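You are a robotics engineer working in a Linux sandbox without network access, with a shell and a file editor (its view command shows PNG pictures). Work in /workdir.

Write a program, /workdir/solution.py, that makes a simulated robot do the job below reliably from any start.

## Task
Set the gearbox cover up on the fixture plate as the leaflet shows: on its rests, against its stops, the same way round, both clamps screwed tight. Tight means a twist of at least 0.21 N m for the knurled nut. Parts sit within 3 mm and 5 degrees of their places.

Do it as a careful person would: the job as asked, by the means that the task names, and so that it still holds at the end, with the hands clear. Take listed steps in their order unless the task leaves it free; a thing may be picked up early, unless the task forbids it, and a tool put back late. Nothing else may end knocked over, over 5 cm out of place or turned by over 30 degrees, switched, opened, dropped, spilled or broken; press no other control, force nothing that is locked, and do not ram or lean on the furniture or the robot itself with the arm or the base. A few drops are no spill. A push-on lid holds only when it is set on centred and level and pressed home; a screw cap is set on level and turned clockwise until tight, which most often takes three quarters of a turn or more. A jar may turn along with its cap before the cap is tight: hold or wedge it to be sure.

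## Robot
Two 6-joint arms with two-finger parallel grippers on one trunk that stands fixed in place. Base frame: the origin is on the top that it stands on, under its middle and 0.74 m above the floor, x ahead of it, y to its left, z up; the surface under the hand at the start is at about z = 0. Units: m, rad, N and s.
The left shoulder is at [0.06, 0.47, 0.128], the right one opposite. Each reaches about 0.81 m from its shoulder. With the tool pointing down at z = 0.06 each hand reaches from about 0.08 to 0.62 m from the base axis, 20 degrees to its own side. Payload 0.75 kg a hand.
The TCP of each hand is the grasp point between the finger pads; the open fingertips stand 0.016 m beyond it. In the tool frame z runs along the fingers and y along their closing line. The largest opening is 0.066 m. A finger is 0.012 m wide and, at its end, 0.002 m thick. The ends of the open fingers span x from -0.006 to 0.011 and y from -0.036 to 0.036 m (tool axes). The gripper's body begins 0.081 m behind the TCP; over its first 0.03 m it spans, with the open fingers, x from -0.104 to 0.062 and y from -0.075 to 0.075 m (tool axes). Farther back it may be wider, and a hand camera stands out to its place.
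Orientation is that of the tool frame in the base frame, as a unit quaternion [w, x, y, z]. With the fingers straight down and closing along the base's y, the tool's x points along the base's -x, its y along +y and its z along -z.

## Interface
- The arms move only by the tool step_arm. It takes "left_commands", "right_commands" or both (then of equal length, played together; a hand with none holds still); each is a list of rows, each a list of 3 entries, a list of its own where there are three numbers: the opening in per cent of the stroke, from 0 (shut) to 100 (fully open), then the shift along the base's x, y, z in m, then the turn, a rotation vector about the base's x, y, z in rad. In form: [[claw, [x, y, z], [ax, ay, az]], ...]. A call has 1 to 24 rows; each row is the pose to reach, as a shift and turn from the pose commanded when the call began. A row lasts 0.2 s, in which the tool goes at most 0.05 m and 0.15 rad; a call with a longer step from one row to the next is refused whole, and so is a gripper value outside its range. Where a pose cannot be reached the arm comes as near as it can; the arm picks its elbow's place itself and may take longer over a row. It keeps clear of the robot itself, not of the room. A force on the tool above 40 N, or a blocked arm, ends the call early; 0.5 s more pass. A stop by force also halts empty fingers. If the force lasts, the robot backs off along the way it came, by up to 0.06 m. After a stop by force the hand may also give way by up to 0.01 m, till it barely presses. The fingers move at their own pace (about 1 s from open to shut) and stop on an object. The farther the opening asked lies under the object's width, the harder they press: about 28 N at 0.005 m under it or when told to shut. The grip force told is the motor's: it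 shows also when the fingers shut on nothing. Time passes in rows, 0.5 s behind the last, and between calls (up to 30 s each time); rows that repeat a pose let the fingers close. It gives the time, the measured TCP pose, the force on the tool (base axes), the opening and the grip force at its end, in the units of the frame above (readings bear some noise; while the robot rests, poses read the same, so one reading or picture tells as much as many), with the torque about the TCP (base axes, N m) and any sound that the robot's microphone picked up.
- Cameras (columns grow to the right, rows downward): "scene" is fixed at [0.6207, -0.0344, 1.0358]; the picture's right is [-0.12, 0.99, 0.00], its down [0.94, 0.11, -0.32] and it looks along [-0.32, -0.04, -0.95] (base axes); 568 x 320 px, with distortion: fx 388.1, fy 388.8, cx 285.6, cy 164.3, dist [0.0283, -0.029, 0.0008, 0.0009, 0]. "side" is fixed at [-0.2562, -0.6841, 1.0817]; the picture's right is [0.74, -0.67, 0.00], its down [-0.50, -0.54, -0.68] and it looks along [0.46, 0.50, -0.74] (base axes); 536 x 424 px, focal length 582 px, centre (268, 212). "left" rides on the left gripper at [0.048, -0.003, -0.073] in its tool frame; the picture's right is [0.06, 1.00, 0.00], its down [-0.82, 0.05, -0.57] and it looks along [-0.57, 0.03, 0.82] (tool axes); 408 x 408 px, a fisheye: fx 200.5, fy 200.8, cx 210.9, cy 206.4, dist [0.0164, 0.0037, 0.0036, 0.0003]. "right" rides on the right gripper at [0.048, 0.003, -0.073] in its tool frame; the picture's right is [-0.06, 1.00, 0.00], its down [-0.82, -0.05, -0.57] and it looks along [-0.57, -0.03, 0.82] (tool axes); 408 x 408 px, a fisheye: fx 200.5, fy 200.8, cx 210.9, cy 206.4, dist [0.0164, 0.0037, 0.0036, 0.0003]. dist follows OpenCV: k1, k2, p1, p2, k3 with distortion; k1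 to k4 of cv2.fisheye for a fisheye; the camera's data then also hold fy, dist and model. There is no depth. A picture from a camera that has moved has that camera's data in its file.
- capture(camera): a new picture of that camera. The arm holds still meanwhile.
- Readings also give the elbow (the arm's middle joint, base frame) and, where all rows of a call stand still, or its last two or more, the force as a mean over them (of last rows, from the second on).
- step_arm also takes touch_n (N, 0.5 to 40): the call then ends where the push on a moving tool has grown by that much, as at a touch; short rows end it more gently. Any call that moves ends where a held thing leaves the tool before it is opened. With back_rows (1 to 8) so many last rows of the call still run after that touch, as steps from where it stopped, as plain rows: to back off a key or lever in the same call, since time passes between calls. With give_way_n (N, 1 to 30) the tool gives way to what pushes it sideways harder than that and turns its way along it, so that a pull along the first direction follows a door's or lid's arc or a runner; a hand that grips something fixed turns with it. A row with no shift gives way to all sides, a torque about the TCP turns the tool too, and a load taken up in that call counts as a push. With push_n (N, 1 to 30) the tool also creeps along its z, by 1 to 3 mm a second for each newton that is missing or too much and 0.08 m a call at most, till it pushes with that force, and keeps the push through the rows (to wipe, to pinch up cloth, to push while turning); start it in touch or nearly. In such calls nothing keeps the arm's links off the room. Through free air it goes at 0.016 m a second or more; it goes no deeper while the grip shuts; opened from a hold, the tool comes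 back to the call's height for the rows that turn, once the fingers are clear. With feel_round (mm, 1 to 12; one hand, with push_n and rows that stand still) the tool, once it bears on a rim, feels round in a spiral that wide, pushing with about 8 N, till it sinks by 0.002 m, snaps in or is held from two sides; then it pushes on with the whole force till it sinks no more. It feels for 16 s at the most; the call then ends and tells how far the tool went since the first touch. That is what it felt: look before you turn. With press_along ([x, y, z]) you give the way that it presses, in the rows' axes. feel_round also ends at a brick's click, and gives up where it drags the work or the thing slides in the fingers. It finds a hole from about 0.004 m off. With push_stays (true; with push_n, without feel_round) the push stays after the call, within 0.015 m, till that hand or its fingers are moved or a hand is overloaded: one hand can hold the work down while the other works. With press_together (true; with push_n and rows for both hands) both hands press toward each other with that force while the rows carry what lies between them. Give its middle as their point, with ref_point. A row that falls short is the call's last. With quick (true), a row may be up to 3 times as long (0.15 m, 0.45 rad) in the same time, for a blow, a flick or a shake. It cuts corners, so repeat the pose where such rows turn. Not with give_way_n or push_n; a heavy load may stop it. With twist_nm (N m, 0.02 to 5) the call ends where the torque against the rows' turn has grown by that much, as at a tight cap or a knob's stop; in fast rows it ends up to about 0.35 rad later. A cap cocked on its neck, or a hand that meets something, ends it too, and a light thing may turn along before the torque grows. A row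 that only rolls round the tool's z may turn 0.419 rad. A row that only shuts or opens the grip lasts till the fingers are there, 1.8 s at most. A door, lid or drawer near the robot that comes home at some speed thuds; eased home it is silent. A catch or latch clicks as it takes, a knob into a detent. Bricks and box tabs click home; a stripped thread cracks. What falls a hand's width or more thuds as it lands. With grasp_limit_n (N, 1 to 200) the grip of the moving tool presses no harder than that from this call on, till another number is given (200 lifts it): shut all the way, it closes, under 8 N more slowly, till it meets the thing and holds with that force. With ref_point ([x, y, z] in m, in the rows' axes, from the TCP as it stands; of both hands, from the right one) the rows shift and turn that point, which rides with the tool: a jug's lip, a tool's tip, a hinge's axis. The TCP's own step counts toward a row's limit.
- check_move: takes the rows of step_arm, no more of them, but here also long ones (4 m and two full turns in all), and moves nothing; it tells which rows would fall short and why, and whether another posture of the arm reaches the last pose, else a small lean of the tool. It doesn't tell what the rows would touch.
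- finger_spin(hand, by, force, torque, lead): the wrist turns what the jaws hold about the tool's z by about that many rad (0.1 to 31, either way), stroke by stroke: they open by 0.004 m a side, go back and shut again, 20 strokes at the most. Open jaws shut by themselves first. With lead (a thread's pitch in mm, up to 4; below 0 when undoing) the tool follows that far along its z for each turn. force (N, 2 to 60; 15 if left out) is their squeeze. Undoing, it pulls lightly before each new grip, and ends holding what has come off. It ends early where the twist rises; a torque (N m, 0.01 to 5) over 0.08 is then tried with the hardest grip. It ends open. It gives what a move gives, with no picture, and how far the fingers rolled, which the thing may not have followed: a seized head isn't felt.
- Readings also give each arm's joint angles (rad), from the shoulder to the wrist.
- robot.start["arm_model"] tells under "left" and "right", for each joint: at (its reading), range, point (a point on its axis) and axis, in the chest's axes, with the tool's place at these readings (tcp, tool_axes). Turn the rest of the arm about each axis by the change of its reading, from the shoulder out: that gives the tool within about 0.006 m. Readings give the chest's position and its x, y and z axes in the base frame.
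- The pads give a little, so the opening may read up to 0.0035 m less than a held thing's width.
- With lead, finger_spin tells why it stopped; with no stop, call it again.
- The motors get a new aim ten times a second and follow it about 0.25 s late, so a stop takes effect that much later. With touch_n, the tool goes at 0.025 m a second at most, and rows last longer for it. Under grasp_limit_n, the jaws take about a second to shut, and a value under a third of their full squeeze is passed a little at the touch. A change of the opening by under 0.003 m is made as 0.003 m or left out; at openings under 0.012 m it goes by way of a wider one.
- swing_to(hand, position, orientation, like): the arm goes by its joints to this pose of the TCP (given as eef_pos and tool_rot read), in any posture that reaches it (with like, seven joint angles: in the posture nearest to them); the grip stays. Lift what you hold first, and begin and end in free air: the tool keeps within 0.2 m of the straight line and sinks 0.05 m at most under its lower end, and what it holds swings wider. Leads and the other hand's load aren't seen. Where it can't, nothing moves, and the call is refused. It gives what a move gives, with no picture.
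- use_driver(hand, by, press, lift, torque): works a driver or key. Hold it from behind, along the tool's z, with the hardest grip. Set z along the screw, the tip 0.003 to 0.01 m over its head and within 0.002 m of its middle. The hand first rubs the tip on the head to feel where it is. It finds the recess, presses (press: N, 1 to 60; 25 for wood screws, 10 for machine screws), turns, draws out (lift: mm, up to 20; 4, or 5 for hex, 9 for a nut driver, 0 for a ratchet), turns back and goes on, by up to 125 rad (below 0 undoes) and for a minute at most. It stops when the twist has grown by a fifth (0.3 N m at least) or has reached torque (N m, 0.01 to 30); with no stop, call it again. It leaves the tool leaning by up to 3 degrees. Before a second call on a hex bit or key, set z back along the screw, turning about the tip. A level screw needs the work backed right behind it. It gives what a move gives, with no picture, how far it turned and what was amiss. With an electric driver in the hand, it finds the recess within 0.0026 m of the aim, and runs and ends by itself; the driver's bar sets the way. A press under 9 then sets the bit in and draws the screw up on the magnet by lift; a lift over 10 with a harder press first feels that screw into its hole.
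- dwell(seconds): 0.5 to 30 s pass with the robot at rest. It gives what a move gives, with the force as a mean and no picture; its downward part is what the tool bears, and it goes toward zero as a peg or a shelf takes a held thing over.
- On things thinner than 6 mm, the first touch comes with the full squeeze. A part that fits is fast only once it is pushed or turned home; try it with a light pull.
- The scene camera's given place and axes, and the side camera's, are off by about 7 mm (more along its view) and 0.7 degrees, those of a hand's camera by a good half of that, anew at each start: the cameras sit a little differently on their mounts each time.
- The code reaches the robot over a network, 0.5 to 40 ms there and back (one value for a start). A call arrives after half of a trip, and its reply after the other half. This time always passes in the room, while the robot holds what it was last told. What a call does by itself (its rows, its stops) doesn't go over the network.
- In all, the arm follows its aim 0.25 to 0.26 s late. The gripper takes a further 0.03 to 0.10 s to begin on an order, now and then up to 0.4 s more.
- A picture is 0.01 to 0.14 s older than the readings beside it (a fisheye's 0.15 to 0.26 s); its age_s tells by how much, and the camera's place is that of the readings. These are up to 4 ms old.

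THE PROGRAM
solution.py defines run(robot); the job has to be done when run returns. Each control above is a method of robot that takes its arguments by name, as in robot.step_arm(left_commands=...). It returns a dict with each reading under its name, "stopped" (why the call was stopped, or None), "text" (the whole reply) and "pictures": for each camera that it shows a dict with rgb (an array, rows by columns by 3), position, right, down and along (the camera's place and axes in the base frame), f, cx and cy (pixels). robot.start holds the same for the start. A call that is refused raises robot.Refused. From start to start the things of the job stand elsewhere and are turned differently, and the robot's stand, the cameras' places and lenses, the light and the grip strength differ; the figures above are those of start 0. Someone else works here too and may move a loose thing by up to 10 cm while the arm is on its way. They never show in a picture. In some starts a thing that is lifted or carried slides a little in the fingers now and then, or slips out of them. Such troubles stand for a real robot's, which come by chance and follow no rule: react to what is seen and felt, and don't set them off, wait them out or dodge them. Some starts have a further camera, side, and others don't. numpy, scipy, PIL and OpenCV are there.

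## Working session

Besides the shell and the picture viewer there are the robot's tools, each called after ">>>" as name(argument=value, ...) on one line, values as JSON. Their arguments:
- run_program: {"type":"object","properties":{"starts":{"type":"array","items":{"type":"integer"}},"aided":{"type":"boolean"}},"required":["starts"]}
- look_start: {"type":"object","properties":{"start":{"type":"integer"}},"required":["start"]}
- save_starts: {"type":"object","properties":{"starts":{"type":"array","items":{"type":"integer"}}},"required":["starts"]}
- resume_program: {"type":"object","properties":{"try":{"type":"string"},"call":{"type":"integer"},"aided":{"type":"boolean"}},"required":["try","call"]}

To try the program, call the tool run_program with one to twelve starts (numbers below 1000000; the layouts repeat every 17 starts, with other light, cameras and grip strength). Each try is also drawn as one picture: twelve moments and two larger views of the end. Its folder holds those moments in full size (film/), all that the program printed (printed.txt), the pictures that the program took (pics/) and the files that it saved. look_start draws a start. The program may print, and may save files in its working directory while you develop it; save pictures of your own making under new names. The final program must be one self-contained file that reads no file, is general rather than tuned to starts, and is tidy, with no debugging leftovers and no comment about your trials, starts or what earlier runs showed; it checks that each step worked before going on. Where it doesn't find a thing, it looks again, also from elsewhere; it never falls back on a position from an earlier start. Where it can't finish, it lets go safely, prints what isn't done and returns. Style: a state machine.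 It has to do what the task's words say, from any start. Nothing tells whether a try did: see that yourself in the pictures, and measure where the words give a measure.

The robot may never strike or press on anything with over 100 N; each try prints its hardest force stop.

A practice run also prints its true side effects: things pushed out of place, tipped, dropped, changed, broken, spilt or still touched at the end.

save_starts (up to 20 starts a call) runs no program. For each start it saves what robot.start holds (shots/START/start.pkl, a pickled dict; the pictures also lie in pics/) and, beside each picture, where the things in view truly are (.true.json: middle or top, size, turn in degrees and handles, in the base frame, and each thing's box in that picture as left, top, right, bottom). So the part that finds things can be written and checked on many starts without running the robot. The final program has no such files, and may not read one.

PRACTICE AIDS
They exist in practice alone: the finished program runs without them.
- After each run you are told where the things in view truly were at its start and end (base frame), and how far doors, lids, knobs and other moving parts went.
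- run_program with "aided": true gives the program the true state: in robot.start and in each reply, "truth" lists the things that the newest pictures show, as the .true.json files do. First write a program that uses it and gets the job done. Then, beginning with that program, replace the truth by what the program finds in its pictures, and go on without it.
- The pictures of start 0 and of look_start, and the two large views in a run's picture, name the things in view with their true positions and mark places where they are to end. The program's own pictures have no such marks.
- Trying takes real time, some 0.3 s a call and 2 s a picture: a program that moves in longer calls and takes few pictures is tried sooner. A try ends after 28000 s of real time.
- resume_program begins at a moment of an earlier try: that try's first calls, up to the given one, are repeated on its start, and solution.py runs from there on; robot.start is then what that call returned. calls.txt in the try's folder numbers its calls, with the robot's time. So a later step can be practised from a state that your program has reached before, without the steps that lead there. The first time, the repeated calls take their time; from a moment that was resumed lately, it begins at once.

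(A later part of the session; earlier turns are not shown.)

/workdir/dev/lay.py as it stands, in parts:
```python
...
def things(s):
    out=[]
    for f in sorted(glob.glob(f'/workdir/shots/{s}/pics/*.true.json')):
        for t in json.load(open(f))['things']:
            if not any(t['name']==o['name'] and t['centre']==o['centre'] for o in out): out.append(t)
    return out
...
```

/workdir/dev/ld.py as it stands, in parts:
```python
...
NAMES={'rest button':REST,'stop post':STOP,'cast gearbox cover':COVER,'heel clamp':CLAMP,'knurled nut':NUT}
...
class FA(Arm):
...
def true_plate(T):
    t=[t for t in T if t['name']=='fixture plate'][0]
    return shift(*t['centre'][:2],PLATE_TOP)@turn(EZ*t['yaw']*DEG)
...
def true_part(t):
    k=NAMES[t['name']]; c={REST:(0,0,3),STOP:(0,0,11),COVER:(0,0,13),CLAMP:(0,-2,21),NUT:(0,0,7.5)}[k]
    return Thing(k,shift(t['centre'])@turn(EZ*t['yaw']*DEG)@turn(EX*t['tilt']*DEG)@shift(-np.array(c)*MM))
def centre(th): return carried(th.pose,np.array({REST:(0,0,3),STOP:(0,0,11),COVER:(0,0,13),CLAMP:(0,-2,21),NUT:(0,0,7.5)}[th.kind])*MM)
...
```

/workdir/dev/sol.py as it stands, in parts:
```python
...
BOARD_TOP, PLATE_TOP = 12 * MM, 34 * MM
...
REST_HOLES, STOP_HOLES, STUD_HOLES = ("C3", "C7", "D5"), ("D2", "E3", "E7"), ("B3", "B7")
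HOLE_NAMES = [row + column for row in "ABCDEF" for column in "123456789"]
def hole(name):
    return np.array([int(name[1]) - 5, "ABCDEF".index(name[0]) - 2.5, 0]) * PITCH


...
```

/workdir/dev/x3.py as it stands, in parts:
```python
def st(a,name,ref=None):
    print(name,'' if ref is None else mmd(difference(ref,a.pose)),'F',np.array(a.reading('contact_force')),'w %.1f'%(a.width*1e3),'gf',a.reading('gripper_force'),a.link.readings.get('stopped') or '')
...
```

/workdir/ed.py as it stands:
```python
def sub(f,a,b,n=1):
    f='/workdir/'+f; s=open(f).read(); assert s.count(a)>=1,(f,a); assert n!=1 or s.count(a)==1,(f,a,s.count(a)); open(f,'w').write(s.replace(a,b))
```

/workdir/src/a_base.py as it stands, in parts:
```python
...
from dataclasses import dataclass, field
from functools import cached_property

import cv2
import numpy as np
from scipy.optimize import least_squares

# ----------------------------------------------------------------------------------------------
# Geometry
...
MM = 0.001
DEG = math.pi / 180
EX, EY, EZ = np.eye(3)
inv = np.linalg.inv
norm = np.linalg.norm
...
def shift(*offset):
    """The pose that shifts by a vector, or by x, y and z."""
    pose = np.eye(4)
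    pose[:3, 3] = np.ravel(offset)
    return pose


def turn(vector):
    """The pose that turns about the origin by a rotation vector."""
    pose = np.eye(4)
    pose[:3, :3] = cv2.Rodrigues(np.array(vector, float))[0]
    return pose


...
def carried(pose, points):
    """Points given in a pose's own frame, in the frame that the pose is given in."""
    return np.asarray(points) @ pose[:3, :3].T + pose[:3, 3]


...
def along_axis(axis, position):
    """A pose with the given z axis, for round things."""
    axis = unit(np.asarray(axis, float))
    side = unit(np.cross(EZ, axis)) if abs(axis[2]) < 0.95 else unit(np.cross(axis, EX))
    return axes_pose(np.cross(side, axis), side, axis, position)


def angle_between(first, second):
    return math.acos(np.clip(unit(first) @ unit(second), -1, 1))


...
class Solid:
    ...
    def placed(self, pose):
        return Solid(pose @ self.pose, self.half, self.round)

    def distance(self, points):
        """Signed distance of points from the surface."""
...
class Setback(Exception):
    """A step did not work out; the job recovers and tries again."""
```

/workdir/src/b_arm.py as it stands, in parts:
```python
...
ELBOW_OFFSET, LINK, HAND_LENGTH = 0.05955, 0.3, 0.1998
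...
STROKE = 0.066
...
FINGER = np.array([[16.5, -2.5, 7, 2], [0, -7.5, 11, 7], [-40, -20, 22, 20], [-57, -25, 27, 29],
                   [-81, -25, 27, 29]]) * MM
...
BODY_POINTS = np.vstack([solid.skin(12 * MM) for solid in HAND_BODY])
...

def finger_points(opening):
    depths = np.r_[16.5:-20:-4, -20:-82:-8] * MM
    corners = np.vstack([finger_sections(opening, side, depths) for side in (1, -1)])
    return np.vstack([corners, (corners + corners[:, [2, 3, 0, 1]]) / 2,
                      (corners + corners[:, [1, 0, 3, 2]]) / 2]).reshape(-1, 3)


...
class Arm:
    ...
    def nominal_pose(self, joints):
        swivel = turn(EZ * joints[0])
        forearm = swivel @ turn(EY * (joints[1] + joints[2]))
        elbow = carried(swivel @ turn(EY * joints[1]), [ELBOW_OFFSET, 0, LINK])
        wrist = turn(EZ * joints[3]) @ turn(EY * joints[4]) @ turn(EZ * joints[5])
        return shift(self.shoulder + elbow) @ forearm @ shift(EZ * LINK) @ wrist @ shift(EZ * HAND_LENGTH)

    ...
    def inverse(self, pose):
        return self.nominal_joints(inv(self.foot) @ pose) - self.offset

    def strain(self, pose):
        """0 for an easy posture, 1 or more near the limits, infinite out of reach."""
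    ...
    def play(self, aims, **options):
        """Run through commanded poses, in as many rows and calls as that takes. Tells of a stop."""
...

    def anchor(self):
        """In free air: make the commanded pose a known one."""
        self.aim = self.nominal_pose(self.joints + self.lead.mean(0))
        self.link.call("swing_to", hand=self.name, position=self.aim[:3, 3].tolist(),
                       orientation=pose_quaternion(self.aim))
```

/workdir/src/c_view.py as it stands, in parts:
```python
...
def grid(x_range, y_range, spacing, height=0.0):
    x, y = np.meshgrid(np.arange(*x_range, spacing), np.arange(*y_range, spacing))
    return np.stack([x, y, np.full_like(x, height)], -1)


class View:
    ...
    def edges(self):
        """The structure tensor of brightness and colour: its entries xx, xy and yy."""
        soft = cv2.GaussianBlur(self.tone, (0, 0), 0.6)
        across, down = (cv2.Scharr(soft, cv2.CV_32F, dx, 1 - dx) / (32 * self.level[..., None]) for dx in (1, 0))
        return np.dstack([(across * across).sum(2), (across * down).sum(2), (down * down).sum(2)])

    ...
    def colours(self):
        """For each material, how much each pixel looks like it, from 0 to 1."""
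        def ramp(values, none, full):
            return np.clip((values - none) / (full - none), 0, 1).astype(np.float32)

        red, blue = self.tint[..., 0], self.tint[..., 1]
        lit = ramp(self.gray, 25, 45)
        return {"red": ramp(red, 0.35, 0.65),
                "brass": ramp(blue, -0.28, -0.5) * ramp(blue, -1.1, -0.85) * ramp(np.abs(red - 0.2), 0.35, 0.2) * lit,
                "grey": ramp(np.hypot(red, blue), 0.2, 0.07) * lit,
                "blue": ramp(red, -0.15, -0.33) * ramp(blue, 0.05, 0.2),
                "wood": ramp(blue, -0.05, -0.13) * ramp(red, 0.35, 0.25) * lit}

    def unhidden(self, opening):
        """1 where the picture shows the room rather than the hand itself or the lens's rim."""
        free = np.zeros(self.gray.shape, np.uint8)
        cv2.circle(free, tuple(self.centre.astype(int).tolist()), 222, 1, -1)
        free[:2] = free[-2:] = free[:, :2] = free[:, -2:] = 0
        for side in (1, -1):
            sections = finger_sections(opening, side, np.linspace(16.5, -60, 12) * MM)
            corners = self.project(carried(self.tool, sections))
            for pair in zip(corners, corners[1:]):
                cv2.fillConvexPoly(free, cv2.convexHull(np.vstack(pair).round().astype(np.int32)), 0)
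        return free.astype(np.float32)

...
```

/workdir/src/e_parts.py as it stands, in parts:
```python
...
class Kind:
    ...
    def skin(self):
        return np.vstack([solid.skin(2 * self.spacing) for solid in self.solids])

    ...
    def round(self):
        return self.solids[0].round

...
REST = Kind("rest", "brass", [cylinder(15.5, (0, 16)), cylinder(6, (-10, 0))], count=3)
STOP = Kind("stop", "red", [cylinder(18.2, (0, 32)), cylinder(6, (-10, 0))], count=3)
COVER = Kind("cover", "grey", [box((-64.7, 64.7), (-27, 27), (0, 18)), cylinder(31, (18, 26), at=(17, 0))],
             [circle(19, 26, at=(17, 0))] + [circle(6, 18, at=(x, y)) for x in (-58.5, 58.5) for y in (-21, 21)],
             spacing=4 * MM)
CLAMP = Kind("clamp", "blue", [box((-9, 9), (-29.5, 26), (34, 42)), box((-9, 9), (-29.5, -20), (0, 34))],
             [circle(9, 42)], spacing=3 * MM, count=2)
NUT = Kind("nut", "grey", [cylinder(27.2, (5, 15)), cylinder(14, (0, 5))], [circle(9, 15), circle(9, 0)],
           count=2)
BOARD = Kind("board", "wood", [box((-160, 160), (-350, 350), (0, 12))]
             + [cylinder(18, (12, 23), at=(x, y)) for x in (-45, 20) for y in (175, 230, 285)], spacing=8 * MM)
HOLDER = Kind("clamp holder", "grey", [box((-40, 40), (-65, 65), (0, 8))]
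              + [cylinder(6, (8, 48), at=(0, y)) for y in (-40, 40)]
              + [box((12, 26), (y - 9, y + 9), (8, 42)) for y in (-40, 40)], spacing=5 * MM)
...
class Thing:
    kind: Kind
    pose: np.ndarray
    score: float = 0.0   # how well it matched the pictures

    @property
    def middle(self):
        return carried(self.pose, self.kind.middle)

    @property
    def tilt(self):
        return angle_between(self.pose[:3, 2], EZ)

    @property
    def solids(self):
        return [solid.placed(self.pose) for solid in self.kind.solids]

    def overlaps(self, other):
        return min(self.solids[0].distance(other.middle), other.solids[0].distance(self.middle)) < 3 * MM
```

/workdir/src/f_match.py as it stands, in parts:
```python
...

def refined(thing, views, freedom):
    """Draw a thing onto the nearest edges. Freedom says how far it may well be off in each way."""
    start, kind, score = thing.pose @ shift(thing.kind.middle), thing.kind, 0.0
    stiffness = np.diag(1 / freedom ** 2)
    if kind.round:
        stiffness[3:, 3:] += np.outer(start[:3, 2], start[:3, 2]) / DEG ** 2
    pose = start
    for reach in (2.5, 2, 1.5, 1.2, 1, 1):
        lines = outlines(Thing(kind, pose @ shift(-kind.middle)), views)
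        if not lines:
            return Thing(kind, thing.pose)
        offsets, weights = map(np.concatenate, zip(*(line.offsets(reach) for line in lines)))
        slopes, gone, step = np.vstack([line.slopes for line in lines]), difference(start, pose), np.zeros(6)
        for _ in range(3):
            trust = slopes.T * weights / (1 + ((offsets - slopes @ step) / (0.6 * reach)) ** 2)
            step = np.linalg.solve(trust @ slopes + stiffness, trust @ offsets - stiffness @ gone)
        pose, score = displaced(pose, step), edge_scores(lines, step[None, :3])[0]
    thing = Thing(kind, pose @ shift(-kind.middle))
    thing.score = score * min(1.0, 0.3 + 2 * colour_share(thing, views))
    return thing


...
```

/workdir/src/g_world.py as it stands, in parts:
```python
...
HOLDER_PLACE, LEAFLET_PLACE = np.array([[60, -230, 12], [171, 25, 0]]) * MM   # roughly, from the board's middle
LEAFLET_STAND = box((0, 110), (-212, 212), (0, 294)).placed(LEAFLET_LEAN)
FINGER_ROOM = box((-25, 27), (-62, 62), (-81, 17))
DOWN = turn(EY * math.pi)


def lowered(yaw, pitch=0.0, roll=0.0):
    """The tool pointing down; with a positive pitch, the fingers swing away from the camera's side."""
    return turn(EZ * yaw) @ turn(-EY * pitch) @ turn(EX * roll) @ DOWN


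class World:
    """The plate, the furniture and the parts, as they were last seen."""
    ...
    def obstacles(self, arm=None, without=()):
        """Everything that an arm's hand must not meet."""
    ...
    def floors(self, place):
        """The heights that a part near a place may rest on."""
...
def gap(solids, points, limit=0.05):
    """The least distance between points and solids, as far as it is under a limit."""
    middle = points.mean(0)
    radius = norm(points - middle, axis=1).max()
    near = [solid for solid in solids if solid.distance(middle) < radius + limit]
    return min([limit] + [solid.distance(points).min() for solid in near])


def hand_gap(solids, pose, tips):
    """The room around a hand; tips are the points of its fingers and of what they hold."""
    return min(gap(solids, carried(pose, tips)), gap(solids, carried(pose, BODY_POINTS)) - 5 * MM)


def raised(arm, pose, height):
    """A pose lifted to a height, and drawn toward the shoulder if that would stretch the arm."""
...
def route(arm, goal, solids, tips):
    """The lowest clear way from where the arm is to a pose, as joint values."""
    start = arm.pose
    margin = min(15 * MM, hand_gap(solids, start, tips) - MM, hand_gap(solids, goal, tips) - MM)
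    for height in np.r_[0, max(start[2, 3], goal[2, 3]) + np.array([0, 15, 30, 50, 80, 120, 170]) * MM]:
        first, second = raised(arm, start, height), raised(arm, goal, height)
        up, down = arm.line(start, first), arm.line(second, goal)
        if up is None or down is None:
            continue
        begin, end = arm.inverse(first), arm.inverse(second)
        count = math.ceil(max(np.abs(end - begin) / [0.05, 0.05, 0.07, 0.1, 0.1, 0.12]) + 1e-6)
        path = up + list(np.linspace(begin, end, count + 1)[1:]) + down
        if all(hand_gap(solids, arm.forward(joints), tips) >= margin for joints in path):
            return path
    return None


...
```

View /workdir/v/a.png

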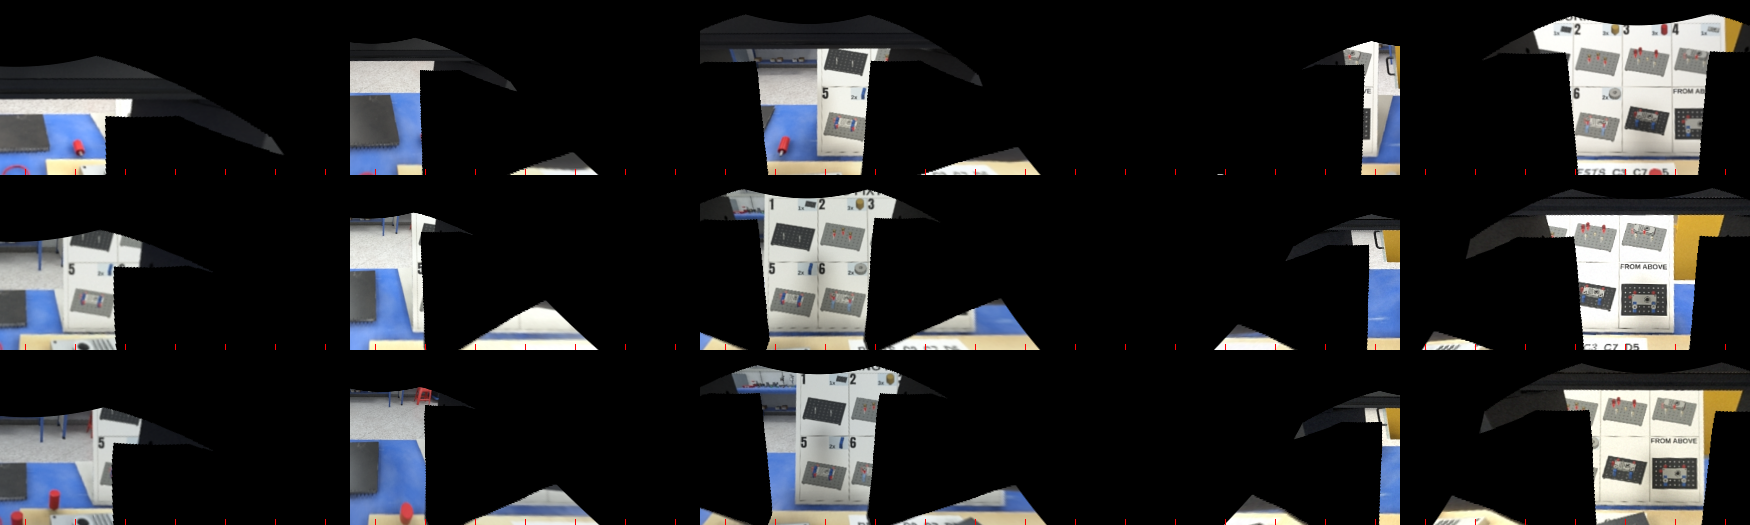

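```bash
cd /workdir; python - <<'EOF'
from ed import sub
sub('src/a_base.py','''from functools import cached_property
''','''from enum import Enum, auto
from functools import cache, cached_property
''')
sub('src/a_base.py','''from scipy.optimize import least_squares
''','''from scipy.optimize import least_squares
from scipy.spatial import cKDTree
''')
sub('src/b_arm.py','def finger_points(opening):','@cache\ndef finger_points(opening):')
sub('src/b_arm.py','''    def anchor(self):''','''    def relax(self):
        """Stop pressing on whatever the hand touches."""
        return self.play([self.nominal_pose(self.joints + self.lead.mean(0))] * 2)

    def anchor(self):''')
sub('src/c_view.py','np.linspace(16.5, -60, 12) * MM','np.linspace(16.5, -76, 16) * MM')
sub('src/c_view.py','''        free[:2] = free[-2:]''','''        free[round(self.centre[1] + 0.9 * self.focal[1]):] = 0
        free[:2] = free[-2:]''')
sub('src/c_view.py','''                "blue": ramp''','''                "steel": ramp(np.hypot(red, blue), 0.25, 0.1) * ramp(self.gray, 75, 115),
                "blue": ramp''')
sub('src/e_parts.py','NUT = Kind("nut", "grey"','NUT = Kind("nut", "steel"')
sub('src/e_parts.py','''    score: float = 0.0   # how well it matched the pictures
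''','''    score: float = 0.0        # how well it matched the pictures
    confirmed: bool = False   # by a look from close by
''')
sub('src/f_match.py','''def refined(thing, views, freedom):
    """Draw a thing onto the nearest edges. Freedom says how far it may well be off in each way."""
    start, kind, score = thing.pose @ shift(thing.kind.middle), thing.kind, 0.0
    stiffness = np.diag(1 / freedom ** 2)
''','''def refined(thing, views, freedom, axes=np.eye(3)):
    """Draw a thing onto the nearest edges. Freedom says how far it may well be off along and about the axes."""
    start, kind, score = thing.pose @ shift(thing.kind.middle), thing.kind, 0.0
    both = np.kron(np.eye(2), axes)
    stiffness = both / freedom ** 2 @ both.T
''')
sub('src/g_world.py','''    for height in np.r_[0, max(start[2, 3], goal[2, 3]) + np.array([0, 15, 30, 50, 80, 120, 170]) * MM]:
        first, second = raised(arm, start, height), raised(arm, goal, height)
''','''    floors = [CRUISE - (tips @ pose[2, :3]).min() for pose in (start, goal)]
    for height in np.r_[0, max(start[2, 3], goal[2, 3], *floors) + np.array([0, 15, 30, 50, 80, 120, 170]) * MM]:
        first, second = raised(arm, start, max(height, floors[0])), raised(arm, goal, max(height, floors[1]))
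''')
sub('src/g_world.py','''DOWN = turn(EY * math.pi)
''','''CRUISE = 66 * MM   # fingers and load travel at least this high, above any loose part
DOWN = turn(EY * math.pi)
''')
EOF
cat > src/h_plan.py <<'EOF'
# ----------------------------------------------------------------------------------------------
# Planning: which hand takes a part how, and by which way the part gets to its site
# ----------------------------------------------------------------------------------------------

STEEPEST_TILT = 48 * DEG   # of a hand that works near the table
HANDOVER_COST, STAGING_COST = 2.5, 2.0
MEETING_PLACES = [np.array([0.3, 0.0, height]) for height in (0.13, 0.17, 0.21, 0.25)]
BACK_OFF = shift(0, 0, -70 * MM)   # from a meeting of the hands, in the tool frame


@dataclass(eq=False)
class Grasp:
    pose: np.ndarray   # of the tool, in the part's frame
    width: float

    @property
    def slant(self):
        return angle_between(self.pose[:3, 2], -EZ)


def pinches(point, width, depth, pitches, yaws=(0,), roll=0, off_centre=1.5):
    """Grasps on a point of a part, which the fingertips pass by a depth (millimetres and degrees)."""
    contact = np.array([off_centre * MM, 0, FINGER[0, 0] - depth * MM])
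    return [Grasp(shift(np.array(point) * MM) @ lowered(yaw * DEG, pitch * DEG, roll * DEG) @ shift(-contact),
                  width * MM) for yaw in yaws for pitch in pitches]


FROM_ABOVE = (0, 15, -15, 30, -30)
BY_THE_PEG = pinches((0, 0, -8), 6, 4.5, (105, -105, 120, -120)) + pinches((0, 0, -6), 6, 4, (180,))
GRASPS = {
    REST: pinches((0, 0, 10), 16, 6, FROM_ABOVE) + BY_THE_PEG,
    STOP: pinches((0, 0, 19), 19, 8, FROM_ABOVE) + BY_THE_PEG,
    COVER: pinches((2, 0, 11), 55, 7, FROM_ABOVE, (0, 180)),
    CLAMP: (pinches((0, -10, 38), 18, 7, (0, 15, -15), (90, 270))
            + pinches((0, 20, 38), 8, 6, (-15, 0, 15), (90, 270), roll=90)
            + pinches((0, -25, 8), 18, 5, (180, 160, -160), (90, 270))),
    NUT: (pinches((0, 0, 10), 28, 5, FROM_ABOVE + (45, -45), off_centre=0)
          + pinches((0, 0, 10), 28, 4.5, (90, -90, 105, -105, 150, -150, 180))),
}


@dataclass
class Stance:
    """A hand at a part."""
    arm: Arm
    grasp: Grasp
    tool: np.ndarray
    opening: float   # of the fingers before they shut, or after they let go
    cost: float


@dataclass
class Way:
    """One trip of a part. Where the two stances belong to different arms, it is handed over."""
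    take: Stance
    put: Stance
    target: Thing
    cost: float


def spins(kind, step):
    """The turns about its z that leave a part as it is."""
    return [turn(EZ * angle * DEG) for angle in range(0, 360, step if kind.round else 360)]


@cache
def pairings(kind, give, take):
    """Poses of a taking hand, in the frame of a giving one, in which the hands keep clear of each other."""
    def fingers(grasp):
        return np.vstack([finger_points(grasp.width + room * MM) for room in (0, 7, 14)])

    tips, whole = cKDTree(fingers(give)), cKDTree(np.vstack([fingers(give), BODY_POINTS]))
    poses = [inv(give.pose) @ spin @ take.pose for spin in spins(kind, 90)]
    return [pose for pose in poses if angle_between(pose[:3, 2], EZ) > 70 * DEG
            and tips.query(carried(pose, fingers(take)))[0].min() > 3.5 * MM
            and whole.query(carried(pose, BODY_POINTS))[0].min() > 20 * MM]


class Planner:
    """Finds the cheapest way for one part, in the world as it is now."""

    def __init__(self, world, part):
        self.world, self.part, self.kind = world, part, part.kind
        self.solids = world.obstacles(without=[part])
        self.stance = cache(self.best_stance)

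    def best_stance(self, place, arm, grasp):
        """The easiest way for an arm to have a grasp on the part at a place, if there is one."""
        pose = along_axis(place.pose[:3, 2], place.pose[:3, 3]) if self.kind.round else place.pose
        options = []
        for spin in spins(self.kind, 15):
            tool = pose @ spin @ grasp.pose
            tilt, twisted = angle_between(tool[:3, 2], -EZ), abs(tool[2, 1])
            if tilt < STEEPEST_TILT and (twisted < 0.1 or not self.kind.round):
                effort = arm.strain(tool) + 0.5 * arm.strain(shift(EZ * 40 * MM) @ tool)
                options.append((effort + 1.5 * tilt ** 2 + 0.02 * arm.inverse(tool)[5] ** 2, tool))
        best = None
        for effort, tool in sorted(options, key=lambda option: option[0]):
            if effort > (best.cost if best else 4.0):
                break
            for room, penalty in ((14 * MM, 0.0), (8 * MM, 0.8)):
                opening = min(STROKE, grasp.width + room)
                clear = hand_gap(self.solids, shift(EZ * 4 * MM) @ tool, finger_points(opening))
                cost = effort + penalty + (max(0.0, 6.5 * MM - clear) / (2 * MM)) ** 2
                if (clear > 1.5 * MM and (best is None or cost < best.cost)
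                        and hand_gap(self.solids, tool, finger_points(opening)) > 0.5 * MM):
                    best = Stance(arm, grasp, tool, opening, cost)
        return best

    def stances(self, place):
        found = (self.stance(place, arm, grasp) for arm in self.world.arms for grasp in GRASPS[self.kind])
        return [stance for stance in found if stance]

    def best_way(self, takes, target, final, handing=True):
        """The cheapest trip to a target that begins with one of some stances, if there is one."""
        ways = []
        for take in takes:
            puts = [self.stance(target, take.arm, take.grasp)]
            if handing and take.grasp.slant > 70 * DEG:
                puts += [put for put in self.stances(target)
                         if put.arm is not take.arm and pairings(self.kind, take.grasp, put.grasp)]
            for put in puts:
                if put and not (final and self.kind is NUT and put.grasp.slant > 6 * DEG):
                    ways.append(Way(take, put, target,
                                    take.cost + put.cost + HANDOVER_COST * (put.arm is not take.arm)))
        return min(ways, key=lambda way: way.cost, default=None)

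    def stages(self):
        """Free places where the part can be put down upright, those that suit both arms first."""
        world, kind = self.world, self.kind
        if kind in (REST, STOP):
            poses = [world.plate @ shift(hole(name)) for name in HOLE_NAMES
                     if name not in REST_HOLES + STOP_HOLES + STUD_HOLES]
            outline = kind.skin[kind.skin[:, 2] >= 0]
        else:
            board = world.board.solids[0]
            spots = carried(world.board.pose, grid((-0.14, 0.15), (-0.2, 0.3), 0.02, BOARD_TOP).reshape(-1, 3))
            yaws = [0] if kind.round else np.arange(0, 360, 30) * DEG
            poses = [shift(spot) @ turn(EZ * yaw) for spot in spots for yaw in yaws]
            poses = [pose for pose in poses
                     if board.distance(carried(pose, kind.skin * [1, 1, 0])).max() < (15 if kind is COVER else 1) * MM]
            outline = kind.skin * [1, 1, 0]
        poses.sort(key=lambda pose: max(norm(pose[:2, 3] - arm.shoulder[:2]) for arm in world.arms))
        free = (pose for pose in poses if gap(self.solids, carried(pose, outline + EZ * 9 * MM)) > 8 * MM)
        return [Thing(kind, pose) for pose in itertools.islice(free, 150 if kind is COVER else 10)]

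    def plan(self, takes, site, direct=True):
        """The first trip of the part toward its site: right there, or to a stage for a new grasp."""
        best = self.best_way(takes, site, True) if direct else None
        if best is None or best.cost > STAGING_COST + best.take.cost:
            for stage in self.stages():
                first = self.best_way(takes, stage, False)
                onward = first and self.best_way(self.stances(stage), site, True, handing=False)
                if onward:
                    first.cost += onward.cost + STAGING_COST
                    best = first if best is None or first.cost < best.cost else best
        return best

    def meeting(self, giver, give, taker, take):
        """The poses of the two hands for a handover."""
        angles = np.arange(-90, 91, 30) * DEG
        turns = [lowered(yaw * DEG, pitch, roll) for yaw in range(0, 360, 30) for pitch in angles for roll in angles]
        options = []
        for place, orientation in itertools.product(MEETING_PLACES, turns):
            here = shift(place) @ orientation
            effort = giver.strain(here) + 5 * place[2]
            for there in (here @ pairing for pairing in pairings(self.kind, give, take) if effort < 3):
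                comfort = sum(0.03 * (arm.inverse(pose)[[3, 5]] ** 2).sum()
                              for arm, pose in ((giver, here), (taker, there)))
                options.append((effort + taker.strain(there) + comfort, here, there))
        for effort, here, there in sorted(options, key=lambda option: option[0]):
            if effort < 6 and all(arm.strain(pose @ BACK_OFF) < 1.5 and self.apart(arm, pose)
                                  and hand_gap(self.solids, pose, finger_points(STROKE)) > 20 * MM
                                  for arm, pose in ((giver, here), (taker, there))):
                return here, there
        raise Setback("the hands find no way to meet")

    @staticmethod
    def apart(arm, pose):
        """Whether an arm's wrist stays on its own side."""
        return arm.side * (pose[1, 3] - pose[1, 2] * HAND_LENGTH) > 0.04


EOF
python build.py -; cd dev; cat > t22.py <<'EOF'
from ld import *
from lay import things
import sys
N=np.eye(4)
def arms():
    A=[]
    for n in('left','right'):
        a=FA(n,N,np.zeros(6),N);A.append(a)
    return A
def world(s):
    T=things(s);W=World(arms());W.plate=true_plate(T);b=[t for t in T if t['name'].endswith('board')][0]['centre']
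    W.board=Thing(BOARD,shift(b[0],b[1],0)); W.holder=Thing(HOLDER,W.board.pose@shift(HOLDER_PLACE))
    L=[t['centre'][1] for t in T if t['name']=='leaflet'] or [b[1]+.04]
    W.furniture=W.board.solids+W.holder.solids+[LEAFLET_STAND.placed(shift(b[0]+.171,L[0] if s else -.093,0))]
    W.parts=[true_part(t) for t in T if t['name'] in NAMES];return W
def sites(W):
    P=W.plate
    return [Thing(REST,P@shift(hole(h))) for h in REST_HOLES]+[Thing(STOP,P@shift(hole(h))) for h in STOP_HOLES]+[Thing(COVER,P@shift(0,0,.016))]+[Thing(CLAMP,P@shift(hole(h))) for h in STUD_HOLES]+[Thing(NUT,P@shift(hole(h)+EZ*.042)) for h in STUD_HOLES]
if __name__=='__main__':
 for s in range(int(sys.argv[1]),17,int(sys.argv[2])):
    W=world(s);done=[];line=f'{s}:';t0=time.time()
    for site in sites(W):
        line+=' '+site.kind.name[0]
        for leg in range(3):
            O=[]
            for p in W.parts:
                if p.kind is site.kind and p not in done:
                    pl=Planner(W,p);w=pl.plan(pl.stances(p),site)
                    if w:O.append((w.cost,p,w,pl))
            if not O: line+='[NONE]';break
            c,p,w,pl=min(O,key=lambda o:o[0]);d=lambda st:st.arm.name[0].upper()+('%.0f'%(st.grasp.slant/DEG) if st.grasp.slant>.01 else '')
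            line+='[%s%s %.1f]'%(d(w.take),'>'+d(w.put) if w.put.arm is not w.take.arm else '',c)
            if w.put.arm is not w.take.arm:
                try: h,t=pl.meeting(w.take.arm,w.take.grasp,w.put.arm,w.put.grasp);line+='z%.0f'%(h[2,3]*100)
                except Setback: line+='NOMEET'
            p.pose=w.target.pose
            if w.target is site: done.append(p);break
    print(line,'%.0fs'%(time.time()-t0),flush=True)
EOF
(python t22.py 0 2 > /tmp/a.txt & python t22.py 1 2; wait; cat /tmp/a.txt)
```

```text
1: r[L 0.1] r[L30 1.9] r[L105>R 2.7]z13 s[L 0.0] s[L15 0.2] s[R15 0.3] c[L15 0.6] c[R15 0.3] c[R 0.0] n[R 0.5] n[R 0.0] 9s
3: r[L15 0.4] r[L105>R 2.6]z13 r[L105>R 2.6]z13 s[L15 0.2] s[L30 2.5] s[L105>R 6.5]z13 c[L15 1.4] c[R 0.0] c[R 0.0] n[R 0.0] n[R45 4.0][R 0.0] 28s
5: r[L15 0.2] r[L30 1.1] r[L15 0.4] s[L 0.2] s[L 0.2] s[L105>R15 4.3]z13 c[L15 1.5] c[R 0.0] c[R 0.0] n[R 0.0] n[R 0.1] 7s
7: r[L30 1.0] r[L30 1.7] r[L30 1.0] s[R15 0.2] s[L15 0.3] s[L30 0.9] c[L 2.2][R15 0.2] c[R 0.0] c[R 0.0] n[R 0.0] n[R 0.0] 13s
9: r[L 0.1] r[NONE] r[NONE] s[L 0.0] s[L15 0.2] s[R15 0.3] c[L15 0.6] c[R15 0.3] c[R 0.0] n[R 0.5] n[NONE] 2s
11: r[L15 0.4] r[R30 2.0] r[L180>R 2.5]z17 s[R 0.0] s[L15 0.3] s[L30 1.8] c[L15 1.4] c[R 0.0] c[R 0.0] n[R 0.0] n[R 0.0] 7s
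13: r[L30 1.0] r[L15 0.4] r[L30 1.1] s[R30 0.9] s[L 2.2][R 0.0] s[L105>R 4.3]z13 c[L 2.1][R 0.1] c[R 0.1] c[R15 0.4] n[R 0.0] n[R 0.0] 21s
15: r[L15 0.8] r[L 2.1][R 0.1] r[L30 1.1] s[R15 0.2] s[L15 0.7] s[L 2.1][R 0.1] c[L 2.7][R15 0.5] c[R 0.0] c[R 0.0] n[R 0.0] n[R 0.0] 17s
0: r[L15 0.8] r[R30 0.9] r[L105>R 2.7]z13 s[R15 0.2] s[L15 0.7] s[L105>R 2.8]z13 c[L 2.7][R15 0.5] c[R 0.0] c[R 0.0] n[R 0.0] n[R105>L 4.9]z13[R 0.0] 27s
2: r[L15 0.4] r[L 2.0][R 0.0] r[L105>R 3.8]z13 s[R15 0.2] s[L15 0.2] s[L105>R 2.6]z13 c[L15 1.4] c[R 0.0] c[R 0.0] n[R 0.0] n[R45 6.1][R 0.0] 27s
4: r[L15 0.4] r[L 2.2][R15 0.2] r[L105>R15 2.9]z13 s[L15 0.2] s[L15 0.2] s[L30 1.9] c[L15 1.5] c[R15 0.2] c[R 0.0] n[R 0.8] n[R 0.0] 12s
6: r[L15 0.4] r[L30 2.0] r[L105>R 3.7]z13 s[L15 0.2] s[L105>R15 2.7]z13 s[NONE] c[L 2.3][R15 0.3] c[R 0.0] c[R 0.0] n[R 0.0] n[R 0.0] 15s
8: r[L 0.1] r[L30 1.9] r[L15 0.3] s[L 0.0] s[L15 0.2] s[L30 1.1] c[L15 0.6] c[R15 0.3] c[R 0.0] n[R 0.5] n[NONE] 2s
10: r[L15 0.8] r[L 2.1][R 0.1] r[L30 1.1] s[L15 0.2] s[R15 0.3] s[L 2.1][R 0.1] c[L 2.7][R15 0.5] c[R 0.0] c[R 0.0] n[R45 4.0][R 0.0] n[NONE] 21s
12: r[L15 0.8] r[L 2.1][R 0.1] r[NONE] s[L15 0.2] s[L15 0.7] s[L105>R 2.6]z13 c[L 2.7][R15 0.5] c[R 0.0] c[R 0.0] n[R 0.0] n[R 0.0] 16s
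14: r[L15 0.4] r[R30 1.4] r[L30 0.9] s[R 0.0] s[L15 0.2] s[L30 1.8] c[L15 1.4] c[R 0.0] c[R 0.0] n[R 0.0] n[NONE] 5s
16: r[L15 0.4] r[L 2.0][R 0.0] r[L30 0.9] s[R 0.0] s[L105>R 2.7]z13 s[L105>R 7.6]z13 c[L15 1.4] c[R 0.0] c[R 0.0] n[R 0.0] n[R30 2.9][R 0.0] 25s
```

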